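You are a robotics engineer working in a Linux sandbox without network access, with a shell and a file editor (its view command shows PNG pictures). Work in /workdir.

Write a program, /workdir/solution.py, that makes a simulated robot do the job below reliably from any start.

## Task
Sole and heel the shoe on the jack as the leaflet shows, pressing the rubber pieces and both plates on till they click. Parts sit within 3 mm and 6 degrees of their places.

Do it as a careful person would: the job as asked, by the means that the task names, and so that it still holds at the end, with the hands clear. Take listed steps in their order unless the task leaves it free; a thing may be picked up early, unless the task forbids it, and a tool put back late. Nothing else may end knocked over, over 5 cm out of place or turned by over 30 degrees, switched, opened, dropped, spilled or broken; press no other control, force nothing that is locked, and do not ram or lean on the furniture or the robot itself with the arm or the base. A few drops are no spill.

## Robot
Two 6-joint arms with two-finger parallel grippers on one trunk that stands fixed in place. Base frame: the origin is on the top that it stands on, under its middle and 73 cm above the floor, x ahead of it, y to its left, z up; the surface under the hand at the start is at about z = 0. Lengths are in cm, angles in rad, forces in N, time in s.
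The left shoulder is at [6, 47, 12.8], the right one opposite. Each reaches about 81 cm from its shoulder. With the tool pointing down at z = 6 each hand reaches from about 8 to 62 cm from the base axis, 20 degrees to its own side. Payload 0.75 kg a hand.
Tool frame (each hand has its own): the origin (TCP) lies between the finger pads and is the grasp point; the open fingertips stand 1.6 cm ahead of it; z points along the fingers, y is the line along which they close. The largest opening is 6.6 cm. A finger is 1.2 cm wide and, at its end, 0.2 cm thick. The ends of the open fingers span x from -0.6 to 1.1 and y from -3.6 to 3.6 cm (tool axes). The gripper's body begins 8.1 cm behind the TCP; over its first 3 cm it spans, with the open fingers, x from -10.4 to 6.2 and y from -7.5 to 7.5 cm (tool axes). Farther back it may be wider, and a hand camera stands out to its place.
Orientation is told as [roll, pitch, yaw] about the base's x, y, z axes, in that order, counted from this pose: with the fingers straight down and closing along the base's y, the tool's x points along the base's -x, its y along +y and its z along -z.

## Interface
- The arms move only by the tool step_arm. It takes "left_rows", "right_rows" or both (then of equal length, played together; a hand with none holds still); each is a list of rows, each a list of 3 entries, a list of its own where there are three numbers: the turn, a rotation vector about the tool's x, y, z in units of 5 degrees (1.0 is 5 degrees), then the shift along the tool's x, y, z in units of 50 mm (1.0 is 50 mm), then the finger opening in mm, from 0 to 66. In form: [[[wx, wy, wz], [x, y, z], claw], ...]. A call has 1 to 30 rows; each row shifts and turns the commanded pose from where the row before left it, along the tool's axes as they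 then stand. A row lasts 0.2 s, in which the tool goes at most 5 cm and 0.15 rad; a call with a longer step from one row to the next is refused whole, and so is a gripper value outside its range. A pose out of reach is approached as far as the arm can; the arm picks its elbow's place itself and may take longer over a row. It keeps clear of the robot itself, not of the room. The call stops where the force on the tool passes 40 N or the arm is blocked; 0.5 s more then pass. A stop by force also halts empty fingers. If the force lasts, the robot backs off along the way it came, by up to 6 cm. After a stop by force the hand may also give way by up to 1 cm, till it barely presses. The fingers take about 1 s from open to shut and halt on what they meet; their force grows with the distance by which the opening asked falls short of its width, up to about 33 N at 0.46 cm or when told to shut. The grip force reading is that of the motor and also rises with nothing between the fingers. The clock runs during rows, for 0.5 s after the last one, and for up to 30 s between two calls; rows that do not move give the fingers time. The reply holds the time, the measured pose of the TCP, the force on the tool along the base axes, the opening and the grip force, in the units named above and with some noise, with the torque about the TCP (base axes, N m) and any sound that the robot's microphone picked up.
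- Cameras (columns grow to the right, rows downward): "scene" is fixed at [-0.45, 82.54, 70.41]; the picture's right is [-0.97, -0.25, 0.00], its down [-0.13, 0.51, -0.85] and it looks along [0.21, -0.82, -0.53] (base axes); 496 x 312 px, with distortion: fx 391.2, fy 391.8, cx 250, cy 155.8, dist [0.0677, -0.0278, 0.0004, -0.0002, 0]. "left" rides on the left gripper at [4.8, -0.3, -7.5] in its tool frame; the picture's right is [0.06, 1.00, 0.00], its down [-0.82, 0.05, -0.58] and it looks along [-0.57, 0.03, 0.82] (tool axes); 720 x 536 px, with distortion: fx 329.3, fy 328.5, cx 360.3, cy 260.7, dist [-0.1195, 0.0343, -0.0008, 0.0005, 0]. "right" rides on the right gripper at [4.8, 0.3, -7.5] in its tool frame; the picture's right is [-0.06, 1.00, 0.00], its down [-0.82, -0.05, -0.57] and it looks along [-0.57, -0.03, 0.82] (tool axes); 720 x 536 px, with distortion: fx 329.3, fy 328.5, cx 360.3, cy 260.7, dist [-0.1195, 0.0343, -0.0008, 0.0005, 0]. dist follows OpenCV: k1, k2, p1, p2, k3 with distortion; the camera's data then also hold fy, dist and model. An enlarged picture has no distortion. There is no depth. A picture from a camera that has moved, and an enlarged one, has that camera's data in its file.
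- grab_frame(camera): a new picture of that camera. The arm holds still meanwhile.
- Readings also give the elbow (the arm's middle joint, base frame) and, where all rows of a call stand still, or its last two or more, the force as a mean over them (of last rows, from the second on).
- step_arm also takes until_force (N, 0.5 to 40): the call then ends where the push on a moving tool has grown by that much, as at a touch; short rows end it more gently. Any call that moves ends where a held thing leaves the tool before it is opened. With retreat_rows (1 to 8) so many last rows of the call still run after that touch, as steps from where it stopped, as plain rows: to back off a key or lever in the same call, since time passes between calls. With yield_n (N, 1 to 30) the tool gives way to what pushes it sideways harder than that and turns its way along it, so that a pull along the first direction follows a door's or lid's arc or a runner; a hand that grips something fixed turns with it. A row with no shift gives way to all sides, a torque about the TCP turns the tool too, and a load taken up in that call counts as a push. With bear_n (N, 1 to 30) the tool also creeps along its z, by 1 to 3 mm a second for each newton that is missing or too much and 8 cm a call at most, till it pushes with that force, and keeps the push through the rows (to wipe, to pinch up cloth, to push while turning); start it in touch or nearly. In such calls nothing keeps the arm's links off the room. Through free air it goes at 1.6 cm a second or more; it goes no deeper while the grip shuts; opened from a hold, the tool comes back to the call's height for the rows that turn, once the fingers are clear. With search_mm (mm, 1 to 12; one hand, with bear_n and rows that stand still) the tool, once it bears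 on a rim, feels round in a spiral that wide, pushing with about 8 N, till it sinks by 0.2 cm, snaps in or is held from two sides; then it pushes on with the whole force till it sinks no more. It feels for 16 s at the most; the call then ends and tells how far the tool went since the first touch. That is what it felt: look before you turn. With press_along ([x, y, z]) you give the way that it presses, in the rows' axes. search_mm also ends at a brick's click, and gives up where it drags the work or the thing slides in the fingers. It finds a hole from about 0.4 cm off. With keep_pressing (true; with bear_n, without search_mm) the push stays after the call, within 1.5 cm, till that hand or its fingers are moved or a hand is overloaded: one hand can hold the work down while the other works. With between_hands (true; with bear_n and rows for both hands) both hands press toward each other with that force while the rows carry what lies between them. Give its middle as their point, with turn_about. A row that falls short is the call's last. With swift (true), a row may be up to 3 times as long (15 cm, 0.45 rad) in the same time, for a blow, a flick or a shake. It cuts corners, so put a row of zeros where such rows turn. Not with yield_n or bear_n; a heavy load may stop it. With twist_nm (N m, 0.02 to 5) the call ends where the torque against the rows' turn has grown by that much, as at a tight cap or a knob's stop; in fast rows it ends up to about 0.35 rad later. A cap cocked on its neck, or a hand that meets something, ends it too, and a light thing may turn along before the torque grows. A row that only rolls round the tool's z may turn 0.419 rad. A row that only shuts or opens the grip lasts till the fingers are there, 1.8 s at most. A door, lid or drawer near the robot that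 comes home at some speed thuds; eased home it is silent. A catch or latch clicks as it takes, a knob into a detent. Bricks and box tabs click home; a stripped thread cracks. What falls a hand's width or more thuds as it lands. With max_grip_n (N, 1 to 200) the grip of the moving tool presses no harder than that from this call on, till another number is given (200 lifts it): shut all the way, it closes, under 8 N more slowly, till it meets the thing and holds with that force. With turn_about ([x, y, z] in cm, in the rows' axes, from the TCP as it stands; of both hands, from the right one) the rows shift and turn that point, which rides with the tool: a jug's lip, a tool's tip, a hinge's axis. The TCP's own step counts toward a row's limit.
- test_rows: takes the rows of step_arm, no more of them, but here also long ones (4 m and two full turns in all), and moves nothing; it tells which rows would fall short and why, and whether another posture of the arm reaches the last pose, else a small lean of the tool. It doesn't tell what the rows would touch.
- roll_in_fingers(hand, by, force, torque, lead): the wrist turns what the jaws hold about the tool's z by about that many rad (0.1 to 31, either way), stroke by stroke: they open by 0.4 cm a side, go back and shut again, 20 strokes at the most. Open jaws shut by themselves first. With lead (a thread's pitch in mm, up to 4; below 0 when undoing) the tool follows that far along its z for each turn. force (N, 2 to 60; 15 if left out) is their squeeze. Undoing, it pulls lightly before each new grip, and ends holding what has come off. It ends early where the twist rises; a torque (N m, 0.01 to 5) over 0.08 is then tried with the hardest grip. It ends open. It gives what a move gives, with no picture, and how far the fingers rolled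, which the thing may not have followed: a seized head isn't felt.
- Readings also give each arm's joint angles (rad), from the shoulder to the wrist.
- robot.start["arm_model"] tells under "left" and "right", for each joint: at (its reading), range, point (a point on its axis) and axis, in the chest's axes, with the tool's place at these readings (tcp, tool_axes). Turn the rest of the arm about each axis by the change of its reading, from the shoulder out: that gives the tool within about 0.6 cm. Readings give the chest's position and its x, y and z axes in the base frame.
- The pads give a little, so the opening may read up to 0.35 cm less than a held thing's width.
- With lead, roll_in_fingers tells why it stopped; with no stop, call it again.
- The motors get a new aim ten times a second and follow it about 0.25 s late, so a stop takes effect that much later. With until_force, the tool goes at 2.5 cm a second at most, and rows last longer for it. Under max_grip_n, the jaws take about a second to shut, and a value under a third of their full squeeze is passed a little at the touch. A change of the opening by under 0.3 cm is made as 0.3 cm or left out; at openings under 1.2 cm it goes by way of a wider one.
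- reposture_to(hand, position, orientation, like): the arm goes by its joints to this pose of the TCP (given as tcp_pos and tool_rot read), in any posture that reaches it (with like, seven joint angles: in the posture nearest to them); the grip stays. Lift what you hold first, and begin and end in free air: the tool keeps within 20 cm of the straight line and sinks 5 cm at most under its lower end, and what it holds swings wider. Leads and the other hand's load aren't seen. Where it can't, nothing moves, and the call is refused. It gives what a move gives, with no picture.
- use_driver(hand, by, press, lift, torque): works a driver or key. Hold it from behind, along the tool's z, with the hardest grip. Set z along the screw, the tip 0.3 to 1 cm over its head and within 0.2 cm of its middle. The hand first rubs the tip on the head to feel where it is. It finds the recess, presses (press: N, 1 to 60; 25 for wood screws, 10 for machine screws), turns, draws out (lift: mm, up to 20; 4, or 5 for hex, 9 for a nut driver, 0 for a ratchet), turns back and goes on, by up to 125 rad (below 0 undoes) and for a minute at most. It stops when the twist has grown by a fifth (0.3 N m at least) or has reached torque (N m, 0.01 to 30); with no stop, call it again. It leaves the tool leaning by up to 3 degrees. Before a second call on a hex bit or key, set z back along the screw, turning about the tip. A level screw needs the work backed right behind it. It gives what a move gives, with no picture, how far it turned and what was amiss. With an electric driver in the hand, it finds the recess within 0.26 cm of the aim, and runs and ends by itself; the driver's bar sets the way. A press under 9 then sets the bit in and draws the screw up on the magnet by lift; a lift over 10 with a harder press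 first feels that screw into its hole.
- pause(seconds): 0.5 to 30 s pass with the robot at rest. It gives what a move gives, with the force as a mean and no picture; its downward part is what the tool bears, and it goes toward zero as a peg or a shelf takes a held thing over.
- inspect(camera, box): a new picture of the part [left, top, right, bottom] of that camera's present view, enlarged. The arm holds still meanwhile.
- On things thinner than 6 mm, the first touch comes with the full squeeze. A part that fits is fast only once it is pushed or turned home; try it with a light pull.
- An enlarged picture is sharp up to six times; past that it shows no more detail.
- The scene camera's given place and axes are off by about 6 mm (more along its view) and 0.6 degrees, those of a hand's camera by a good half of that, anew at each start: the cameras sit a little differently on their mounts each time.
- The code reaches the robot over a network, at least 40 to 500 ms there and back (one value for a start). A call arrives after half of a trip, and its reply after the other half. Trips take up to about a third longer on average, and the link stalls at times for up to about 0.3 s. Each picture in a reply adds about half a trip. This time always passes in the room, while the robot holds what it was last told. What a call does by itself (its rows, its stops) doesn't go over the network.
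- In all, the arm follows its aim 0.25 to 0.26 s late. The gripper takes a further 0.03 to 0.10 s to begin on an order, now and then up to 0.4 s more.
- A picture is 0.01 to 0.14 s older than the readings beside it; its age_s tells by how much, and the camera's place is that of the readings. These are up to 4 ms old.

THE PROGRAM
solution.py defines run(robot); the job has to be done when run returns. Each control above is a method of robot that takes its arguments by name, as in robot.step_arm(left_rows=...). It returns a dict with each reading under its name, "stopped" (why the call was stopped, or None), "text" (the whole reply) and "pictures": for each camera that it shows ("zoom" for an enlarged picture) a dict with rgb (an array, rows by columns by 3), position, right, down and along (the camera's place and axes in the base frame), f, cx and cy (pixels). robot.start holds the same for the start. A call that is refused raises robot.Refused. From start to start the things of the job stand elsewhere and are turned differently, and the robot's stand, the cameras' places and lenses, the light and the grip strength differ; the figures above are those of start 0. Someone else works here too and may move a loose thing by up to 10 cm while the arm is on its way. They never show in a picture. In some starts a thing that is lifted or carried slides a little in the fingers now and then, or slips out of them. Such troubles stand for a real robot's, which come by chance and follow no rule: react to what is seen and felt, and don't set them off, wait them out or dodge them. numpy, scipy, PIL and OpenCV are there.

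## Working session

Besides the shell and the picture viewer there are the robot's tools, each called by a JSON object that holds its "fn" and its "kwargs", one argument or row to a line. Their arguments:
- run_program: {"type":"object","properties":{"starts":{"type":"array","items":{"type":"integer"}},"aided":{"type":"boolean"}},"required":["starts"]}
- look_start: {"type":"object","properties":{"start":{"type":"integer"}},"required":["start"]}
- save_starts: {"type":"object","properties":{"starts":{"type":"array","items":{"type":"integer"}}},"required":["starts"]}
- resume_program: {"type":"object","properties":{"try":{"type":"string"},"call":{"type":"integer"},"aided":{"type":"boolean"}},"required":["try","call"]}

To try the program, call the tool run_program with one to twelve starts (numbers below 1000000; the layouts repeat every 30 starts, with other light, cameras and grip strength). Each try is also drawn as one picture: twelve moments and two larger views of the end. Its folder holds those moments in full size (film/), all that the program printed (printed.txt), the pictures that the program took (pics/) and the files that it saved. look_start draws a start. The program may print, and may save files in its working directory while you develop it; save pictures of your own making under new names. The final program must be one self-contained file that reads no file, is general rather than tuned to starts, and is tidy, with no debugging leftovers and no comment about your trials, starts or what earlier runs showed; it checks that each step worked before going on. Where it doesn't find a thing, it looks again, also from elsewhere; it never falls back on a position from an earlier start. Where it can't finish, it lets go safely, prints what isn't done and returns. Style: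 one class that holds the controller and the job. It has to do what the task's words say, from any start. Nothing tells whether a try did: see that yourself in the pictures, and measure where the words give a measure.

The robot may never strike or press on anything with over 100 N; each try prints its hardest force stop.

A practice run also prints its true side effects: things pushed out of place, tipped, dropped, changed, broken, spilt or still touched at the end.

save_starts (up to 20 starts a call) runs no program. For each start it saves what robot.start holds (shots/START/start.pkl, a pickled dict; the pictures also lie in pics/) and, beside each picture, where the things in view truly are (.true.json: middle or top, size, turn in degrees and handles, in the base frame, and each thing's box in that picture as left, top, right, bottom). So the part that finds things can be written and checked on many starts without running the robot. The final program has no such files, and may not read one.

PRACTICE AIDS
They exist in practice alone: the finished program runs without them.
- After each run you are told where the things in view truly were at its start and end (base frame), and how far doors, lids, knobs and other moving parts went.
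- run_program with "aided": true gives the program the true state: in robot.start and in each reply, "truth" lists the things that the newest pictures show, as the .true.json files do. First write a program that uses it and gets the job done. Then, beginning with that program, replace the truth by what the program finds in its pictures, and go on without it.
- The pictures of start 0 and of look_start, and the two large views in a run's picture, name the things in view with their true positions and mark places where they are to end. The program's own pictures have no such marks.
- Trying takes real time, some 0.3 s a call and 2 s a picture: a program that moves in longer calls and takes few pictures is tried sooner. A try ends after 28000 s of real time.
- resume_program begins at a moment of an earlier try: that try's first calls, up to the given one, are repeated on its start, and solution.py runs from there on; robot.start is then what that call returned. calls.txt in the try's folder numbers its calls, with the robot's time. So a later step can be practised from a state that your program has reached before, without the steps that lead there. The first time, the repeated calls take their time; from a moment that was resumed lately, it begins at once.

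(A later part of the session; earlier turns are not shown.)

View /workdir/v/a.png

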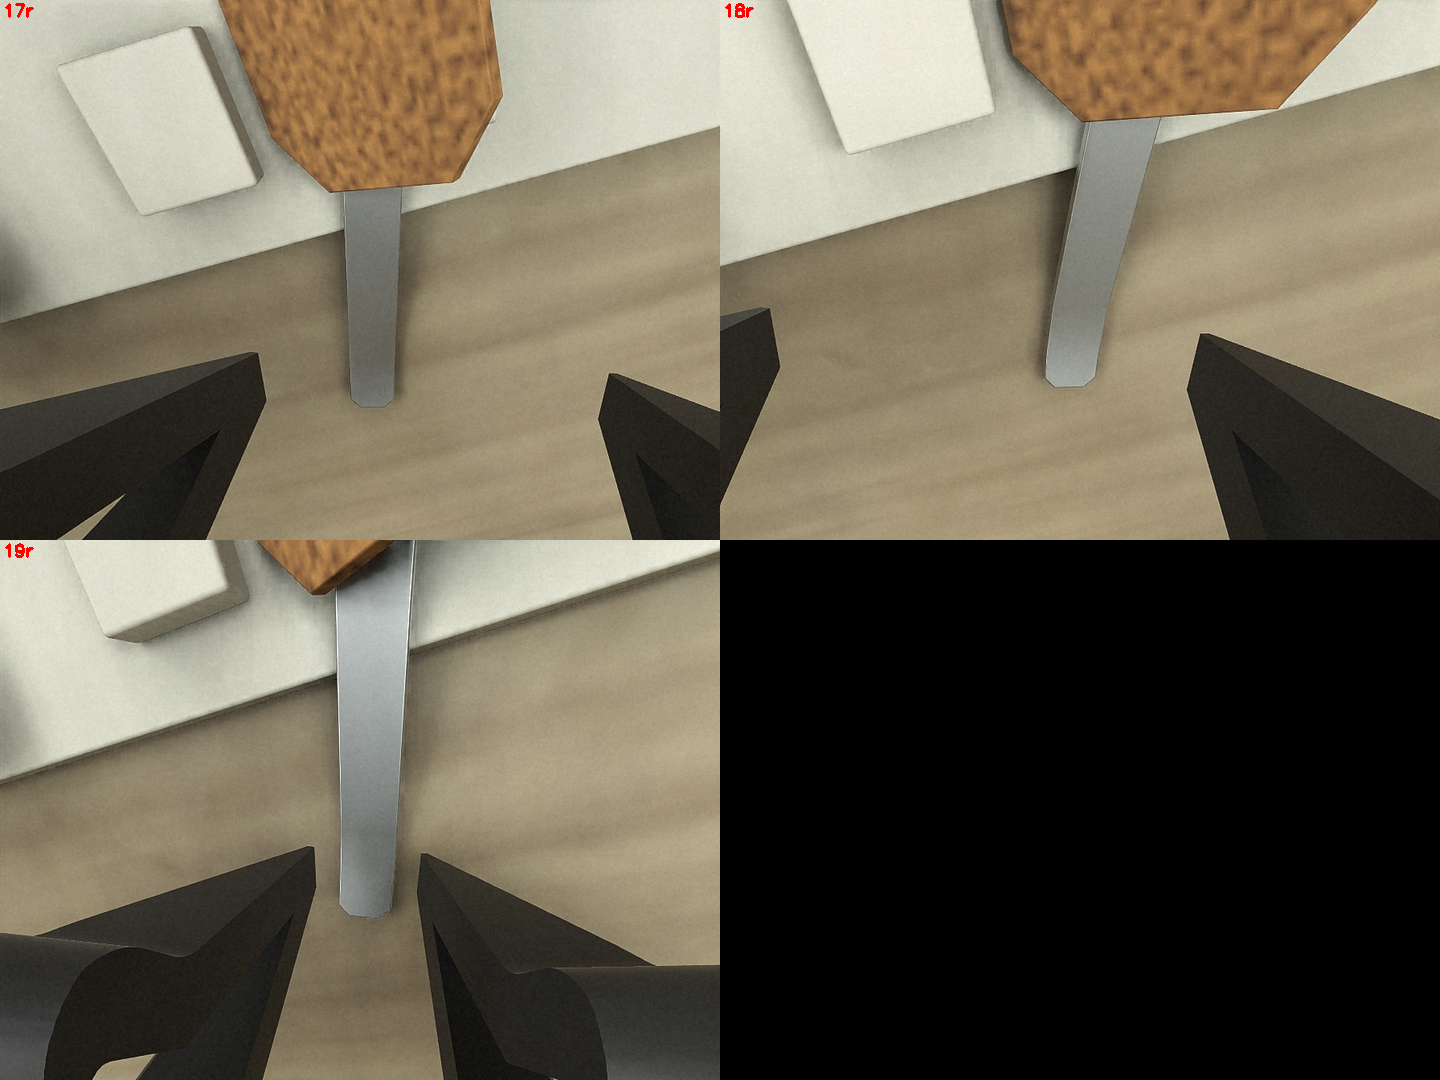

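```bash
cd /workdir; echo "144 0" > order.txt; echo "045_start144 41 c.things[0].pose=c.shoe@SHANK.seat" > resume.txt; sed -n 69,75p runs/045_start144/calls.txt | cut -c1-140
```

```text
69 173.4 s step_arm
70 174.6 s step_arm
71 176.2 s step_arm
72 178.7 s step_arm
73 178.9 s inspect
74 180.9 s step_arm
75 181.9 s step_arm
```

{"fn": "resume_program", "kwargs": {
  "try": "045_start144",
  "call": 71
}}

```text
start 144: the program ran to its end; ended at 551 s after 245 calls; force stops 0; side effects: none; picture: runs/046_start144/film.png
truly, at the start (base frame, cm): steel shank middle [32.2, 23.1, 1.6], turned 65.0 degrees; cork filler middle [32.2, 36.1, 2.0], turned -90.0 degrees; leather outsole middle [23.4, 48.1, 2.3], turned -56.0 degrees; brown heel lift middle [27.4, -15.7, 2.1], turned -88.0 degrees; tan heel lift middle [36.8, -15.4, 2.1], turned -88.0 degrees; brown heel lift middle [37.2, -24.6, 2.1], turned -88.0 degrees; tan heel lift middle [27.8, -24.9, 2.1], turned -88.0 degrees; rubber heel piece middle [28.1, -34.1, 2.1], turned -88.0 degrees; brass heel plate middle [37.4, -31.1, 1.8], turned -88.0 degrees; steel toe plate middle [37.7, -36.9, 2.0], turned -88.0 degrees; rubber grip pad middle [32.3, 26.8, 2.2], turned -90.0 degrees; lasted shoe middle [27.5, 4.0, 10.3], turned -90.0 degrees; sole parts board middle [26.2, 37.5, 1.8], turned -90.0 degrees; heel parts board middle [32.5, -24.9, 0.9], turned -88.0 degrees
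truly, at the end (base frame, cm): steel shank middle [27.9, 5.9, 13.9], turned -91.0 degrees; cork filler middle [32.2, 36.1, 2.0], turned -90.0 degrees; leather outsole middle [23.4, 48.1, 2.3], turned -56.0 degrees; brown heel lift middle [27.4, -15.7, 2.1], turned -88.0 degrees; tan heel lift middle [36.8, -15.4, 2.1], turned -88.0 degrees; brown heel lift middle [37.2, -24.6, 2.1], turned -88.0 degrees; tan heel lift middle [27.8, -24.9, 2.1], turned -88.0 degrees; rubber heel piece middle [28.1, -34.1, 2.1], turned -88.0 degrees; brass heel plate middle [37.4, -31.1, 1.8], turned -88.0 degrees; steel toe plate middle [37.7, -36.9, 2.0], turned -88.0 degrees; rubber grip pad middle [32.3, 26.7, 1.8], turned -88.0 degrees; sole parts board middle [26.2, 37.5, 1.8], turned -90.0 degrees; heel parts board middle [32.5, -24.9, 0.9], turned -88.0 degrees
finished
```

```bash
cd /workdir; grep -vE "route|settle|take command|lower|shoe " runs/046_start144/log.txt | cut -c1-150
```

```text
[41 t=0 r=0] CHECKPOINT 41 steel shank
[41 t=0 r=0] poise left cost 0.41 [ 0.262 -0.    -0.965]
   [42 t=179.7] step_arm ['left hand out of reach, approached as far as the arm can: row 12 (row 12: joint 6 at its end (1 is at the shoulder); short 
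[42 t=180 r=3] HALT the left arm was stopped on its way
[46 t=184 r=6] poise left cost 0.49 [ 0.144  0.    -0.99 ]
[49 t=188 r=13] seat 0 steel shank sup 0.80 merit 0.78 colour 0.93
[49 t=188 r=13]    lies [ 0.006 -0.005  0.002 -0.036 -0.466  0.708] astray 0.87
[57 t=200 r=25] comb miss 1.2 gap 1.33 [ 0.001 -0.006 -0.002  0.086 -0.058  0.061]
[65 t=211 r=40] comb miss 0.9 gap 1.39 [-0.    -0.004 -0.001 -0.103  0.084 -0.038]
[76 t=226 r=55] comb miss 1.5 gap 0.0 [ 0.005  0.016 -0.001  0.082  0.029  0.06 ]
[86 t=240 r=68] comb miss 0.5 gap 1.39 [-0.005 -0.021  0.002 -0.002  0.014  0.043]
[94 t=251 r=80] comb miss 0.9 gap 1.33 [-0.001 -0.001 -0.001 -0.034 -0.153  0.044]
   [95 t=253.2] step_arm ['stopped in row 3 (left hand): the held thing left the tool; the commanded pose is now the measured one']
[103 t=264 r=90] comb miss 0.8 gap 1.39 [ 0.002  0.004  0.001  0.035  0.066 -0.009]
[109 t=273 r=99] comb miss 0.6 gap 1.33 [ 0.005 -0.     0.002  0.002  0.154 -0.193]
[116 t=283 r=107] comb miss 0.9 gap 1.39 [-0.003  0.003 -0.002  0.05  -0.047 -0.096]
[121 t=287 r=114] seat 1 steel shank sup 0.74 merit 0.60 colour 0.67
[121 t=287 r=114]    lies [ 0.029 -0.005 -0.    -0.003 -0.357  0.994] astray 1.17
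[121 t=287 r=114] HALT the steel shank does not sit
[123 t=290 r=117] plan steel shank left cost 0.58 tilt 0 [ 0.01  -0.    -0.028] w 1.40 
[125 t=293 r=124] examine 2 steel shank merit 0.69 sup 0.72 seen 1.00 [27.83   5.509 15.214] slant 3.9
[127 t=298 r=134] examine 3 steel shank merit 0.69 sup 0.73 seen 1.00 [28.162  5.416 14.927] slant 2.6
[129 t=305 r=147] examine 4 steel shank merit 0.62 sup 0.73 seen 1.00 [27.92   5.4   14.811] slant 2.0
[135 t=318 r=160] at part ground 14.00 [ 0.005  0.004  0.002  0.005  0.092 -0.027] [-5.  10.2  1. ]
[137 t=320 r=162] gripped 1.28 1.4 [-0.001  0.002  0.001 -0.033 -0.001 -0.009] [-3.1  7.1  1. ]
[140 t=323 r=168] hold 5 sup 0.77 seen 0.83 [-0.006  0.005 -0.015  0.233 -0.008  0.638] None
   [142 t=328.9] step_arm ['stopped in row 5 (left hand): the held thing left the tool; the commanded pose is now the measured one']
[142 t=329 r=174] HALT the steel shank has slipped out
[149 t=336 r=185] poise left cost 0.19 [ 0.262 -0.    -0.965]
[151 t=342 r=189] seat 7 steel shank sup 0.77 merit 0.74 colour 0.84
[151 t=342 r=189]    lies [-0.089 -0.032 -0.003 -0.021 -0.222  0.198] astray 0.61
[159 t=353 r=198] comb miss 2.3 gap 1.36 [ 0.012  0.015 -0.002  0.05   0.084 -0.155]
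   [160 t=354.8] step_arm ['stopped in row 3 (left hand): the held thing left the tool; the commanded pose is now the measured one']
[168 t=366 r=208] comb miss 0.9 gap 1.39 [-0.007 -0.006  0.001 -0.043 -0.085  0.077]
[179 t=380 r=219] comb miss 2.3 gap 0.0 [ 0.002  0.004  0.004  0.148 -0.003  0.104]
[185 t=390 r=225] comb miss 0.5 gap 1.36 [-0.002 -0.003 -0.004  0.013 -0.039 -0.147]
[196 t=405 r=236] comb miss 1.2 gap 0.0 [ 0.008  0.02  -0.001  0.013 -0.061 -0.027]
[206 t=419 r=253] comb miss 1.6 gap 1.39 [ 0.002  0.     0.    -0.041  0.024 -0.071]
[214 t=430 r=266] comb miss 0.6 gap 0.0 [ 0.     0.004 -0.002  0.133 -0.073  0.025]
[220 t=440 r=276] comb miss 0.7 gap 1.36 [-0.003 -0.001  0.005  0.016  0.12  -0.106]
[225 t=444 r=284] seat 8 steel shank sup 0.81 merit 0.65 colour 0.69
[225 t=444 r=284]    lies [ 0.008 -0.009  0.003 -0.014 -0.328  1.356] astray 1.43
[225 t=444 r=284] HALT the steel shank does not sit
[227 t=447 r=288] plan steel shank left cost 0.90 tilt 0 [ 0.01  -0.    -0.028] w 1.40 
[229 t=455 r=296] examine 9 steel shank merit 0.80 sup 0.81 seen 1.00 [27.845  4.479 13.756] slant 16.3
[231 t=457 r=300] examine 10 steel shank merit 0.77 sup 0.77 seen 1.00 [28.152  4.465 13.77 ] slant 16.4
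[233 t=464 r=314] examine 11 steel shank merit 0.81 sup 0.94 seen 0.67 [27.984  4.48  13.937] slant 32.8
[233 t=464 r=314] HALT the steel shank has moved
[237 t=470 r=325] plan steel shank left cost 2.23 tilt 14 [-2.487 -0.    -0.682] w 1.40 
[239 t=477 r=333] examine 12 steel shank merit 0.79 sup 0.88 seen 0.70 [27.843  4.085 13.524] slant 28.5
[241 t=479 r=337] examine 13 steel shank merit 0.80 sup 0.89 seen 0.71 [28.068  4.191 13.595] slant 29.3
[243 t=488 r=353] examine 14 steel shank merit 0.89 sup 0.93 seen 1.00 [27.973  4.257 13.89 ] slant 31.7
[245 t=493 r=357] at part ground 13.10 [ 0.008  0.004 -0.005 -0.168  0.012 -0.219] [-0.4  2.4  9.8]
[247 t=495 r=361] gripped 1.33 1.4 [-0.    -0.001  0.     0.1    0.013 -0.002] [ 0.8 -1.2  7.4]
[250 t=503 r=375] hold 15 sup 0.83 seen 0.82 [-0.002  0.014  0.003  0.039 -0.011 -0.037] None
[253 t=507 r=383] hold 16 sup 0.89 seen 0.83 [ 0.001 -0.     0.002 -0.     0.046 -0.002] None
[260 t=516 r=397] drop 0.4 0.8559672073535092
[263 t=519 r=401] poise left cost 0.07 [ 0.144  0.    -0.99 ]
[265 t=521 r=404] seat 17 steel shank sup 0.88 merit 0.85 colour 0.87
[265 t=521 r=404]    lies [-0.037  0.012 -0.007  0.067 -0.105  0.212] astray 0.39
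[269 t=528 r=410] comb miss 0.9 gap 0.0 [-0.001  0.004  0.     0.059 -0.022 -0.035]
[279 t=542 r=423] comb miss 0.4 gap 0.0 [ 0.005  0.009 -0.004  0.098  0.035 -0.025]
[283 t=545 r=428] seat 18 steel shank sup 0.87 merit 0.71 colour 0.70
[283 t=545 r=428]    lies [-0.055  0.013 -0.006  0.075  0.042  0.116] astray 0.38
[283 t=545 r=428] CHECKPOINT 283 end
```

```bash
cd /workdir; : > order.txt; : > resume.txt; cat src/a_base.py; cat src/b_shapes.py
```

```text
"""Sole and heel the shoe on the jack, in the order of the leaflet.

Every thing is found by fitting its known outline to the edges in the hand cameras' pictures.
The shoe also serves as the target on which both arms calibrate their own joints. Lengths are
in cm, angles in rad, and poses are 4 x 4 matrices. A twist is a small motion: a turn about
a pivot, then a shift, both along the base axes.
"""
import contextlib
import functools
import itertools
import re
from types import SimpleNamespace as Record

import cv2
import numpy as np
from numpy.linalg import inv, norm
from scipy.linalg import block_diag
from scipy.ndimage import gaussian_filter, gaussian_filter1d
from scipy.optimize import lsq_linear
from scipy.spatial.transform import Rotation

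# ---------------------------------------------------------------------------- rigid motions


def shift(x=0.0, y=0.0, z=0.0):
    pose = np.eye(4)
    pose[:3, 3] = x, y, z
    return pose


def turn(x=0.0, y=0.0, z=0.0):
    pose = np.eye(4)
    pose[:3, :3] = cv2.Rodrigues(np.array([x, y, z], float))[0]
    return pose


def turn_of(pose):
    return Rotation.from_matrix(pose[:3, :3]).as_rotvec()


def carry(pose, points):
    return np.asarray(points, float) @ pose[:3, :3].T + pose[:3, 3]


def twisted(pose, twist, pivot):
    return shift(*(pivot + twist[3:])) @ turn(*twist[:3]) @ shift(*-pivot) @ pose


def twist_between(start, end, pivot):
    motion = end @ inv(start)
    return np.r_[turn_of(motion), carry(motion, pivot) - pivot]


def slant(pose):
    """Angle between a frame's z and the vertical."""
    return np.arccos(np.clip(pose[2, 2], -1, 1))


def upright(pose):
    return shift(*pose[:3, 3]) @ turn(z=np.arctan2(pose[1, 0], pose[0, 0]))


def unit(vectors):
    return vectors / (norm(vectors, axis=-1, keepdims=True) + 1e-12)


# ---------------------------------------------------------------------------- the arms
# The "tool" frame has the TCP's axes and lies midway between the ends of the fingers.

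DOWN = np.diag([-1.0, 1.0, -1.0, 1.0])
TIPS = shift(0.4, 0.0, 1.6)
ELBOW_OFFSET, UPPER_ARM, FOREARM, HAND = 5.955, 30.0, 30.0, 19.97
LOWEST = np.array([-1.9, -1.5, 0.5, -2.9, 0.2, -2.95])
HIGHEST = np.array([1.9, 1.15, 2.85, 2.9, 2.1, 2.95])
OPEN = 6.6


def shoulder(side):
    return np.array([6.0, -47.0 * side, 12.8])


def links(side, q):
    """Frames of the upper arm, the forearm and the TCP; side is +1 right, -1 left."""
    upper = shift(*shoulder(side)) @ turn(z=side * q[0]) @ turn(y=q[1])
    fore = upper @ shift(ELBOW_OFFSET, 0, UPPER_ARM) @ turn(y=q[2])
    wrist = fore @ shift(z=FOREARM) @ turn(z=side * q[3]) @ turn(y=q[4]) @ turn(z=side * q[5])
    return upper, fore, wrist @ shift(z=HAND)


def forward(side, q):
    return links(side, q)[2]


def inverse(side, tcp):
    """Joint angles for one or many TCP poses, elbow up; a pose that is too far gives an elbow out of range."""
    x, y, z = (tcp[..., :3, 3] - HAND * tcp[..., :3, 2] - shoulder(side)).T
    upper = np.hypot(ELBOW_OFFSET, UPPER_ARM)
    crook = np.arctan2(ELBOW_OFFSET, UPPER_ARM)
    bend = np.arccos(np.clip((x * x + y * y + z * z - upper**2 - FOREARM**2) / (2 * upper * FOREARM), -1, 0.97))
    waist = np.arctan2(y, x)
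    lean = np.arctan2(np.hypot(x, y), z) - crook - np.arctan2(FOREARM * np.sin(bend), upper + FOREARM * np.cos(bend))
    fore = Rotation.from_euler("ZY", np.array([waist, lean + bend + crook]).T).as_matrix()
    rest = fore.swapaxes(-1, -2) @ tcp[..., :3, :3]
    return np.array([side * waist, lean, bend + crook, side * np.arctan2(rest[..., 1, 2], rest[..., 0, 2]),
                     np.arccos(np.clip(rest[..., 2, 2], -1, 1)), side * np.arctan2(rest[..., 2, 1], -rest[..., 2, 0])]).T


def in_range(q, margin=0.0):
    return np.all((q > LOWEST + margin) & (q < HIGHEST - margin), axis=-1)


def strain(q):
    """A cost for postures that are stretched or near the wrist's dead point."""
    _, _, elbow, twist, wrist, _ = q.T
    return 3 * np.maximum(1.15 - elbow, 0) ** 2 + 3 * np.maximum(0.55 - wrist, 0) ** 2 + 0.03 * twist**2


def lead(side, q, sense):
    """How far each joint's command must run ahead to overcome weight and friction."""
    reach = norm(forward(side, q)[:2, 3] - shoulder(side)[:2])
    rising = np.array([0.002, 0.004 - 0.00019 * reach, -0.001, 0.002, 0.0, 0.002])
    falling = np.array([-0.002, -0.011 - 0.00057 * reach, -0.012, 0.0, -0.005, -0.001])
    return np.where(sense > 0, rising, falling)


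def tcp_of(reply, name):
    pose = shift(*reply[name + "_tcp_pos"])
    pose[:3, :3] = Rotation.from_euler("xyz", reply[name + "_tool_rot"]).as_matrix()
    return pose @ DOWN


def camera_of(picture):
    pose = shift(*picture["position"])
    axes = np.c_[picture["right"], picture["down"], picture["along"]]
    pose[:3, :3] = Rotation.from_matrix(axes).as_matrix()
    return pose


def both_fingers(points, opening):
    """Points given for one finger, with y counted outward from its pad, on both fingers."""
    points = np.asarray(points, float) + [0, opening / 2, 0]
    return np.vstack([points, points * [1, -1, 1]])


FINGER_EDGES = [((0.5, 0, 0), (-0.5, 0, 0), 8), ((-0.5, 0, 0), (-2.156, 0.46, -4.6), 30),
                ((0.5, 0.165, 0), (1.013, 1.325, -2.6), 30)]
FINGER_HULL = [(0.5, 0, 0), (-0.5, 0, 0), (0.5, 0.17, 0), (-2.8, 0.5, -6), (1.02, 1.35, -2.6),
               (1.7, 2.2, -4.5), (2.8, 2.2, -6.5), (2.6, 0.5, -6.5), (-2.2, 0.2, -8), (2.0, 2.2, -8)]
FINGER_POINTS = [(x * (0.5 + 0.35 * d), y * (0.2 + 0.42 * d) + 0.08 * d * (1 - y), -d)
                 for d in (0, 0.8, 1.8, 3.2, 5) for x in (-1, 1) for y in (0, 1)]
BODY_BALLS = np.array([(0, y, -10.8, 2.4) for y in (-5.7, -2, 2, 5.7)]
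                      + [(-9.4, y, -13.4, 2.3) for y in (-0.8, 0.8)]
                      + [(-5.5, 0, -14.5, 1.8), (5, 0, -9.8, 1.3), (0, 0, -15, 3.2), (0, 0, -21, 3.6)])
ARM_BALLS = [np.array([(0, 0, z) for z in (18, 24, 30)]),
             np.array([(0, 0, z) for z in (0, 6, 12, 18, 24)])]
ARM_RADIUS = 3.6
GUARD_BALLS = np.array([(0, y, z, radius) for z, radius in ((-9, 4.9), (-0.8, 2.0)) for y in (-3.3, 3.3)])


def block(pose, low, high):
    """An obstacle: the box between two corners that are given in the frame of pose."""
    low, high = np.array(low, float), np.array(high, float)
    return inv(pose @ shift(*(low + high) / 2)), (high - low) / 2


def gaps(blocks, points):
    """Distance of each point from the nearest block, negative inside."""
    frames = np.array([frame for frame, _ in blocks])
    halves = np.array([half for _, half in blocks])
    local = points @ frames[:, :3, :3].transpose(0, 2, 1) + frames[:, None, :3, 3]
    beyond = np.abs(local) - halves[:, None]
    return (norm(np.maximum(beyond, 0), axis=2) + np.minimum(beyond.max(axis=2), 0)).min(axis=0)



def tower_gaps(side, points):
    """Distance of each point from the hull round an arm's waist and shoulder."""
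    x, y, z = (points - shoulder(side)).T
    return np.hypot(np.maximum(np.hypot(x - 0.5, y) - 4.1, 0), np.maximum(z + 6.7, 0)) - 6.2


def guard_gap(side, q):
    """How far the hand is from where the robot refuses to bring it nearer to the arm's own foot."""
    balls = carry(forward(side, q), GUARD_BALLS[:, :3])
    plate = gaps([block(shift(*shoulder(side)[:2]), (-13.9, -11.7, -5), (13.9, 11.7, 4.2))], balls) + 2.5
    return (np.minimum(plate, tower_gaps(side, balls)) - GUARD_BALLS[:, 3]).min()

# ---------------------------------------------------------------------------- the shoe and its parts
# Shoe frame: origin under the middle of the shoe at the height of the heel seat, x to the toe.

SEAT_HEIGHT = 13.25
STATIONS = -12.5 * np.cos(np.arange(25) * np.pi / 24)
INNER_SIDE = [-0.4, -0.92, -1.6, -2.21, -2.71, -3.03, -3.095, -3.055, -2.905, -2.65, -2.46, -2.66, -3.085,
              -3.62, -4.18, -4.48, -4.51, -4.465, -4.3, -3.89, -3.33, -2.7, -2.05, -1.41, -0.97]
OUTER_SIDE = [0.41, 0.915, 1.595, 2.205, 2.695, 3.01, 3.075, 3.04, 2.99, 3.01, 3.115, 3.42, 3.755,
              4.1, 4.42, 4.51, 4.33, 4.1, 3.735, 3.14, 2.42, 1.66, 0.93, 0.24, -0.21]
HEEL_PINS = [(-9.997, -0.004), (-7.367, -0.004)]
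TOE_PINS = [(10.618, 0.758), (10.618, -1.635)]
PAD_HOLES = [(3.54, -0.04), (7.73, -0.04)]
BRASS_HOLES = [(-10.946, 1.295), (-10.946, -1.303)]
PIN_RADIUS, PIN_TIP, HEEL_PIN_TOP, TOE_PIN_TOP = 0.19, 0.115, 3.08, 2.72


def rise(x):
    """Height of the bare shoe over its heel seat."""
    return np.interp(x, [-5.24, -3.975, 0.25, 1.52], [0.0, 0.185, 1.62, 1.805])


def sole_outline(end=12.5):
    x = np.r_[STATIONS[STATIONS < end], end]
    return np.vstack([np.c_[x, np.interp(x, STATIONS, INNER_SIDE)],
                      np.c_[x, np.interp(x, STATIONS, OUTER_SIDE)][::-1]])


def rounded(middle, half_length, half_width, corner, steps=1, rear=None):
    """A rectangle whose corners are cut off in so many steps along a circle."""
    points = []
    radii = (corner, rear or corner, rear or corner, corner)
    for quarter, (sign, corner) in enumerate(zip(((1, 1), (-1, 1), (-1, -1), (1, -1)), radii)):
        angle = (quarter + np.linspace(0, 1, steps + 1)) * np.pi / 2
        centre = np.multiply(sign, (half_length - corner, half_width - corner))
        points.append(centre + corner * np.c_[np.cos(angle), np.sin(angle)])
    return np.vstack(points) + middle


def holes(places, radius=0.25):
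    return [rounded(place, radius, radius, radius, 3) for place in places]


def sample(polygon, height, spacing):
    """Points along a polygon that lies on a surface, and the directions of its sides there."""
    points, along = [], []
    for start, end in zip(polygon, np.roll(polygon, -1, axis=0)):
        length = norm(end - start)
        count = int(np.ceil(length / spacing - 1e-6))
        points += [start + (end - start) * (k + 0.5) / count for k in range(count)]
        along += [unit(end - start)] * count
    points, along = np.array(points), np.array(along)
    slope = (height(points[:, 0] + 0.01 * along[:, 0]) - height(points[:, 0])) / 0.01
    return np.c_[points, height(points[:, 0])], unit(np.c_[along, slope])


def stitches(side, inset):
    """Both edges of each stitch along one side of the outsole."""
    x = np.linspace(-4.5, 11.9, 800)
    seam = np.c_[x, np.interp(x, STATIONS, side) + inset, rise(x) + 0.5]
    way = np.gradient(seam, axis=0)
    length = np.cumsum(norm(way, axis=1))
    return [(seam[k] + np.cross(unit(way[k]), (0, 0, edge)), unit(way[k]), (0, 0, 1))
            for k in np.searchsorted(length, np.arange(0, length[-1], 0.45)) for edge in (-0.057, 0.057)]


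def ribs(middle, face):
    """The foot and the top of both flanks of each rib on the grip pad."""
    return [((middle + 0.706 * k + 0.2 * flank, y, face + z), (0, 1, 0), (flank, 0, 0))
            for k, flank, y, z in itertools.product(range(-3, 4), (-1, 1), (-1.4, -0.5, 0.5, 1.4), (0, 0.1))]


def slab(name, outline, thick, level=0.0, bent=False, marks=(), details=(), places=(), pegs=0.0, spacing=0.2, **more):
    """A flat part, drawn counterclockwise in the shoe frame where it belongs.

    Its own frame lies in the middle of its underside. marks are holes or hollows in its faces, and
    details are edges that show only from near by, each as (point, direction, the way it faces).
    More may be told:
    colour   mean and spread of its tone against the table's
    lies     how it may rest on a table
    twins    the turns that leave it the same
    grips    the lines (x, y, direction) across which it may be pinched
    gates    the x at which the fingers may come down, where the grips are nearly too wide for them
    bite     the height of the fingertips over its underside
    deeper   how much farther they go where there is room under it
    squeeze  the most force to pinch it with
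    places   where pins or pegs hold it
    entry    the height over its seat at which these engage
    pegs     the length of its own pegs
    topples  how it tips over on them
    sunk     whether it drops into a hollow
    soft     whether a pinch squeezes it
    combs    the lines across which it may stand proud of that hollow
    press    where to press it for the click
    """
    outline = np.array(outline, float)
    middle = (outline.min(axis=0) + outline.max(axis=0)) / 2
    base = rise(middle[0]) if bent else 0.0

    def height(x):
        return rise(x + middle[0]) - base if bent else np.zeros_like(x)

    def slope(x):
        return (height(x + 0.05) - height(x - 0.05)) / 0.1

    outline = outline - middle
    rim, along = sample(outline, height, spacing)
    out = unit(np.c_[along[:, 1], -along[:, 0], np.zeros(len(rim))])
    sector = np.round(np.arctan2(out[:, 1], out[:, 0]) / (np.pi / 2)).astype(int) % 4
    lines = [sample(np.array(mark) - middle, height, spacing) for mark in marks]
    inner = np.vstack([rim[:: len(rim) // 12, :2] * [k, k - 0.15] for k in (0.4, 0.75)])
    usual = dict(pins=[], pieces=[], colour=None, shiny=False, lies=[np.eye(4)], twins=[np.eye(4)], bite=0.1,
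                 deeper=0.03, squeeze=200, entry=thick, topples=np.eye(4), sunk=False, soft=False, combs=[], press=[],
                 gates=[])
    return Record(name=name, thick=thick, height=height, slope=slope, rim=rim, along=along,
                  out=out, up=unit(np.c_[-slope(rim[:, 0]), np.zeros(len(rim)), np.ones(len(rim))]),
                  weight=len(rim) / 4 / np.bincount(sector)[sector],
                  marks=np.vstack([np.zeros((0, 3))] + [points for points, _ in lines]),
                  marks_along=np.vstack([np.zeros((0, 3))] + [way for _, way in lines]),
                  details=np.reshape(details, (-1, 3, 3)) - [(*middle, level + base), (0, 0, 0), (0, 0, 0)],
                  inner=np.c_[inner, height(inner[:, 0]) + thick], size=norm(rim, axis=1).max(),
                  places=np.array([(x, y, level + base + height(x - middle[0])) for x, y in places]),
                  pegs=pegs, feet=np.array([(*place - middle, -pegs) for place in places if pegs]).reshape(-1, 3),
                  seat=shift(*middle, level + base), **{**usual, **more})


def sketch(marks=np.zeros((0, 3)), along=np.zeros((0, 3)), pins=(), pieces=()):
    """A model with no rim of its own: lines, pins as (foot, top), and (part, pose) pieces."""
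    return Record(rim=None, marks=marks, marks_along=along, pins=pins, pieces=pieces)


def squeezed(part, share):
    """A soft part as it looks when it is pinched to a share of its width."""
    narrow = [1.0, share, 1.0]
    return Record(**{**vars(part), **{key: vars(part)[key] * narrow for key in ("rim", "marks", "details", "inner")}})


def half_turns(thick, *axes):
    return [np.eye(4)] + [shift(z=thick / 2) @ turn(*np.pi * np.eye(3)[axis]) @ shift(z=-thick / 2) for axis in axes]


def lean_of(part, pose):
    """How far a part is from lying the right way up."""
    return min(slant(pose @ twin) for twin in part.twins)


def under(part, pose, points, margin=0.0):
    """Which of some points lie within a part's outline, seen from above."""
    outline = carry(pose, part.rim)[:, :2].astype(np.float32)
    return np.array([cv2.pointPolygonTest(outline, (float(x), float(y)), True) > -margin for x, y, _ in points], bool)


def blocks_of(part, pose, depth=0.0):
    """Boxes that enclose a part, slice by slice, and what lies so deep under it."""
    x = part.rim[:, 0]
    cuts = np.linspace(x.min(), x.max(), int(np.ptp(x) / 1.8) + 2)
    found = []
    for start, end in zip(cuts, cuts[1:]):
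        low, high = part.height(np.array([start, end]))
        frame = shift(start, 0, low) @ turn(y=-np.arctan2(high - low, end - start))
        across = part.rim[(x > start - 0.1) & (x < end + 0.1), 1]
        found.append(block(pose @ frame, (0, across.min(), -depth),
                           (np.hypot(end - start, high - low), across.max(), part.thick)))
    return found


def holds_of(part, lines, bite, tilts=np.arange(-0.84, 0.85, 0.12)):
    """Every way to set the fingers astride a part across some lines, with their tips at the height of bite.

    Each has the tool's pose in the part's frame, its pose as it comes down, the width there, the normal of the
    face that is turned to the hand, a cost, and whether it is near enough to the middle to carry the part level.
    """
    found = []
    for rank, (x, y, direction) in enumerate(lines):
        frame = shift(*(x, y) - part.seat[:2, 3]) @ turn(z=direction)
        local = carry(inv(frame), part.rim)
        span = local[np.abs(local[:, 0]) < 0.5, 1]
        x, y, _ = carry(frame, (0, (span.max() + span.min()) / 2, 0))
        middle = shift(x, y, part.height(x)) @ turn(y=-np.arctan(part.slope(x))) @ turn(z=direction) @ shift(z=part.thick / 2)
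        faces = [(middle @ turn(y=flip), np.ptp(span), part.thick) for flip in (0, np.pi)]
        faces += [(middle @ turn(x=roll), part.thick, 0.7) for roll in (np.pi / 2, -np.pi / 2) if np.ptp(span) < 2]
        for (face, width, depth), side, tilt in itertools.product(faces, (0, np.pi), tilts):
            corner = shift(-0.4 * np.tanh(tilt / 0.3), 0, bite - depth / 2 + 0.5 * abs(np.sin(tilt)))
            tool = face @ turn(z=side) @ corner @ turn(y=tilt) @ DOWN
            gates = [shift(gate - part.seat[0, 3] - x) @ tool for gate in part.gates] or [tool]
            found += [(tool, gate, width, face[:3, 2], 0.15 * (rank + k) + 1.5 * tilt**2, abs(x) < 4.5)
                      for k, gate in enumerate(gates)]
    return Record(**dict(zip(("tool", "gate", "width", "up", "cost", "firm"), map(np.array, zip(*found)))))


def touches_at(point, tilts, rim=None, pegs=()):
    """Every way to set the fingertips at a point of a part's frame, told like its holds.

    They are shut, or if the part's rim is given, spread as far as they both stay well on its face and off its pegs.
    """
    ways = list(itertools.product(np.arange(8) * np.pi / 4, tilts))
    frames = [shift(*point) @ turn(z=yaw) for yaw, _ in ways]
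    tools = np.array([frame @ shift(-0.4 * np.tanh(tilt / 0.3), 0, 0.5 * abs(np.sin(tilt))) @ turn(y=tilt) @ DOWN
                      for frame, (_, tilt) in zip(frames, ways)])
    spreads = np.zeros(len(ways))
    if rim is not None:
        outlines = [np.abs(carry(inv(frame), rim)) for frame in frames]
        spreads = np.minimum([1.2 * outline[outline[:, 0] < 0.6, 1].min() for outline in outlines], 4.5)
        for k, frame in enumerate(frames):
            spreads[k] = min([spreads[k]] + [max(2 * abs(y) - 1.4, 0) for x, y, _ in carry(inv(frame), np.reshape(pegs, (-1, 3)))
                                             if abs(x) < 1.1])
    return Record(tool=tools, gate=tools, width=spreads - 1.0, up=np.tile([0, 0, 1], (len(ways), 1)),
                  cost=1 + tools[:, 2, 2] + 0.3 * (spreads.max() - spreads))


def fingertips(tool, opening):
    """The corners of both fingers' ends."""
    return carry(tool, both_fingers([(-0.5, 0.1, 0), (0.5, 0.1, 0)], opening))


TAN = (0.13, -0.2, 0.03), (0.03, 0.06, 0.17)
BROWN = (0.16, 0.018, -0.45), (0.035, 0.035, 0.18)
BLACK = (-0.115, 0.213, -0.88), (0.03, 0.035, 0.22)
STEEL = (-0.105, 0.185, 0.15), (0.03, 0.04, 0.35)
WHITE = (-0.09, 0.15, 0.3), (0.03, 0.04, 0.2)
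SHADE = np.array([0.04, -0.07, -0.55])
HEEL = dict(grips=[(-8.45, 0, 0), (-7.8, 0, 0.01)], gates=[-6.1, -10.4], places=HEEL_PINS)

SHOE = slab("shoe", sole_outline(), 0.0, bent=True, spacing=0.3,
            marks=[rounded((5.88, -0.062), 2.965, 2.467, 1.193), rounded((-1.863, 0.38), 4.49, 0.77, 0.0)])
SHOE.pins = [carry(inv(SHOE.seat), [(x, y, rise(x)), (x, y, top)])
             for places, top in ((HEEL_PINS, HEEL_PIN_TOP), (TOE_PINS, TOE_PIN_TOP)) for x, y in places]
CHORD = turn(y=-0.24)
SHANK = slab("steel shank", rounded((-1.863, 0.38), 4.4, 0.7, 0.29), 0.3, -0.3, bent=True, spacing=0.12,
             colour=STEEL, shiny=True, twins=half_turns(0.3, 1),
             lies=[turn(x=roll) @ inv(CHORD) for roll in (0, np.pi / 2, -np.pi / 2)],
             grips=[(x, 0.38, 0) for x in (-1.863, -0.7, -3.0, 0.9, -4.6)], bite=-0.03, deeper=0.15,
             sunk=True, combs=[(1.3, 0.38, 0), (-4.7, 0.38, 0)])
CORK = slab("cork filler", rounded((5.88, -0.062), 2.895, 2.395, 1.19), 0.4, 1.405,
            colour=((0.21, -0.225, -0.27), (0.04, 0.05, 0.2)), twins=half_turns(0.4, 0, 1, 2),
            grips=[(5.88, -0.062, k * np.pi / 2) for k in (0, 1)] + [(5.88 + x, -0.062, 0) for x in (-1.1, 1.1)],
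            deeper=0.3, sunk=True, combs=[(7.3, -0.062, 0), (4.45, -0.062, 0)])
OUTSOLE = slab("leather outsole", sole_outline(), 0.5, 0.0, bent=True, spacing=0.3,
               marks=holes(HEEL_PINS + TOE_PINS + PAD_HOLES), colour=TAN, lies=[turn(y=0.1)],
               details=stitches(INNER_SIDE, 0.48) + stitches(OUTER_SIDE, -0.48),
               grips=[(-3.6, 0, 0.06), (-2.7, 0, 0.03), (-5.2, 0, 0.08), (-7.2, 0, 0.03)], bite=0.05,
               deeper=0.45, places=HEEL_PINS, entry=HEEL_PIN_TOP)
LIFTS = [slab(f"{kind} heel lift", sole_outline(-5.38), 0.5, level, marks=holes(HEEL_PINS, 0.28), colour=colour,
              deeper=0.35, entry=HEEL_PIN_TOP - level, **HEEL)
         for level, (kind, colour) in zip((0.5, 1.0, 1.5, 2.0), [("brown", BROWN), ("tan", TAN)] * 2)]
RUBBER = slab("rubber heel piece", sole_outline(-5.38), 0.6, 2.5, marks=holes(HEEL_PINS + BRASS_HOLES), colour=BLACK,
              soft=True, bite=0.15, deeper=0.3, entry=HEEL_PIN_TOP - 2.5, press=[(-8.68, 0), *HEEL_PINS], **HEEL)
BRASS = slab("brass heel plate", [(-12.28, 0.87), (-12.28, -0.87), (-11.95, -1.43), (-11.45, -1.95), (-10.9, -2.32),
                                  (-10.25, -2.6), (-9.65, -2.735), (-9.65, 2.735), (-10.25, 2.6), (-10.9, 2.32),
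                                  (-11.45, 1.95), (-11.95, 1.43)], 0.4, 3.1, spacing=0.15,
             colour=((0.12, -0.75, 0.0), (0.1, 0.25, 0.35)), shiny=True, grips=[(-11, 0, np.pi / 2)],
             places=BRASS_HOLES, entry=0.4, pegs=0.4, topples=turn(y=0.35), press=[(-10.9, 0), *BRASS_HOLES])
PAD = slab("rubber grip pad", rounded((5.635, -0.04), 3.295, 2.69, 1.8, 4, 1.37), 0.4, 2.305, colour=BLACK, soft=True,
           details=ribs(5.635, 2.705), grips=[(x, 0, 0) for x in (5.5, 4.4, 6.6)], deeper=0.15, squeeze=16, places=PAD_HOLES,
           entry=0.45, pegs=0.45, press=[(5.635, -0.04), *PAD_HOLES])
TOE = slab("steel toe plate", [(9.63, -3.755), (10.45, -3.28), (11.1, -2.795), (11.55, -2.34), (11.97, -1.865),
                               (12.345, -1.23), (12.345, 0.0), (11.97, 0.74), (11.55, 1.305), (11.1, 1.84),
                               (10.45, 2.47), (9.63, 3.07)], 0.4, 2.305, marks=holes(TOE_PINS), spacing=0.15,
           colour=STEEL, shiny=True, grips=[(11, -0.6, np.pi / 2)],
           places=TOE_PINS, entry=TOE_PIN_TOP - 2.305, press=[(10.65, -0.44), (10.65, 0.1), (10.65, -1.0)])
LEAFLET_ORDER = [SHANK, CORK, OUTSOLE, *LIFTS, RUBBER, BRASS, PAD, TOE]

# The boards' posts: corners (x, y, x, y) and height.
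SOLE_POSTS = [(3.3, -6.7, 7.7, -2.3, 3.6), (-10.3, -6.05, -7.2, -2.95, 1.8), (-5.1, 4.8, -4.1, 7.2, 3.6),
              (-12.9, 4.8, -11.9, 7.2, 1.8), (-0.1, 4.7, 3.1, 7.3, 1.8), (9.3, 4.7, 12.1, 7.3, 1.8)]
BOARD = slab("board", rounded((0, 0), 14, 9, 0.0), 0.8, spacing=0.4, colour=WHITE)
POSTS = sketch(pieces=[(post, post.seat) for post in (slab("post", [(a, b), (c, b), (c, d), (a, d)], 0.0, top)
                                                      for a, b, c, d, top in SOLE_POSTS)])
LEAFLET = slab("leaflet", rounded((0, 0), 21, 14.85, 0.0), 0.0, spacing=0.7)
LEAFLET_FACE = shift(0, -5.56, 13.5) @ turn(x=np.radians(68))


def footing(layers, part):
    """Of the layers on the shoe, the one that a part is to rest on, and its model less the edges that are covered."""
    top = max(k for k, layer in enumerate(layers) if under(layer.part, layer.pose, [part.seat[:3, 3]])[0])
    base, pose = layers[top].part, layers[top].pose

    def bare(points, margin):
        covered = [under(later.part, later.pose, carry(pose, points), margin) for later in layers[top + 1:]]
        return ~np.any(covered + [np.zeros(len(points), bool)], axis=0)

    marks = bare(base.marks, 0.1)
    changes = dict(weight=base.weight * bare(base.rim, 0.3), marks=base.marks[marks], marks_along=base.marks_along[marks],
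                   details=base.details[bare(base.details[:, 0], 0.3)])
    return layers[top], Record(**{**vars(base), **changes})


def pins_for(part):
    """A model of the pins that a part goes onto, in the shoe frame."""
    return sketch(pins=[(foot, foot + [0, 0, part.entry]) for foot in part.places if not part.pegs])
```

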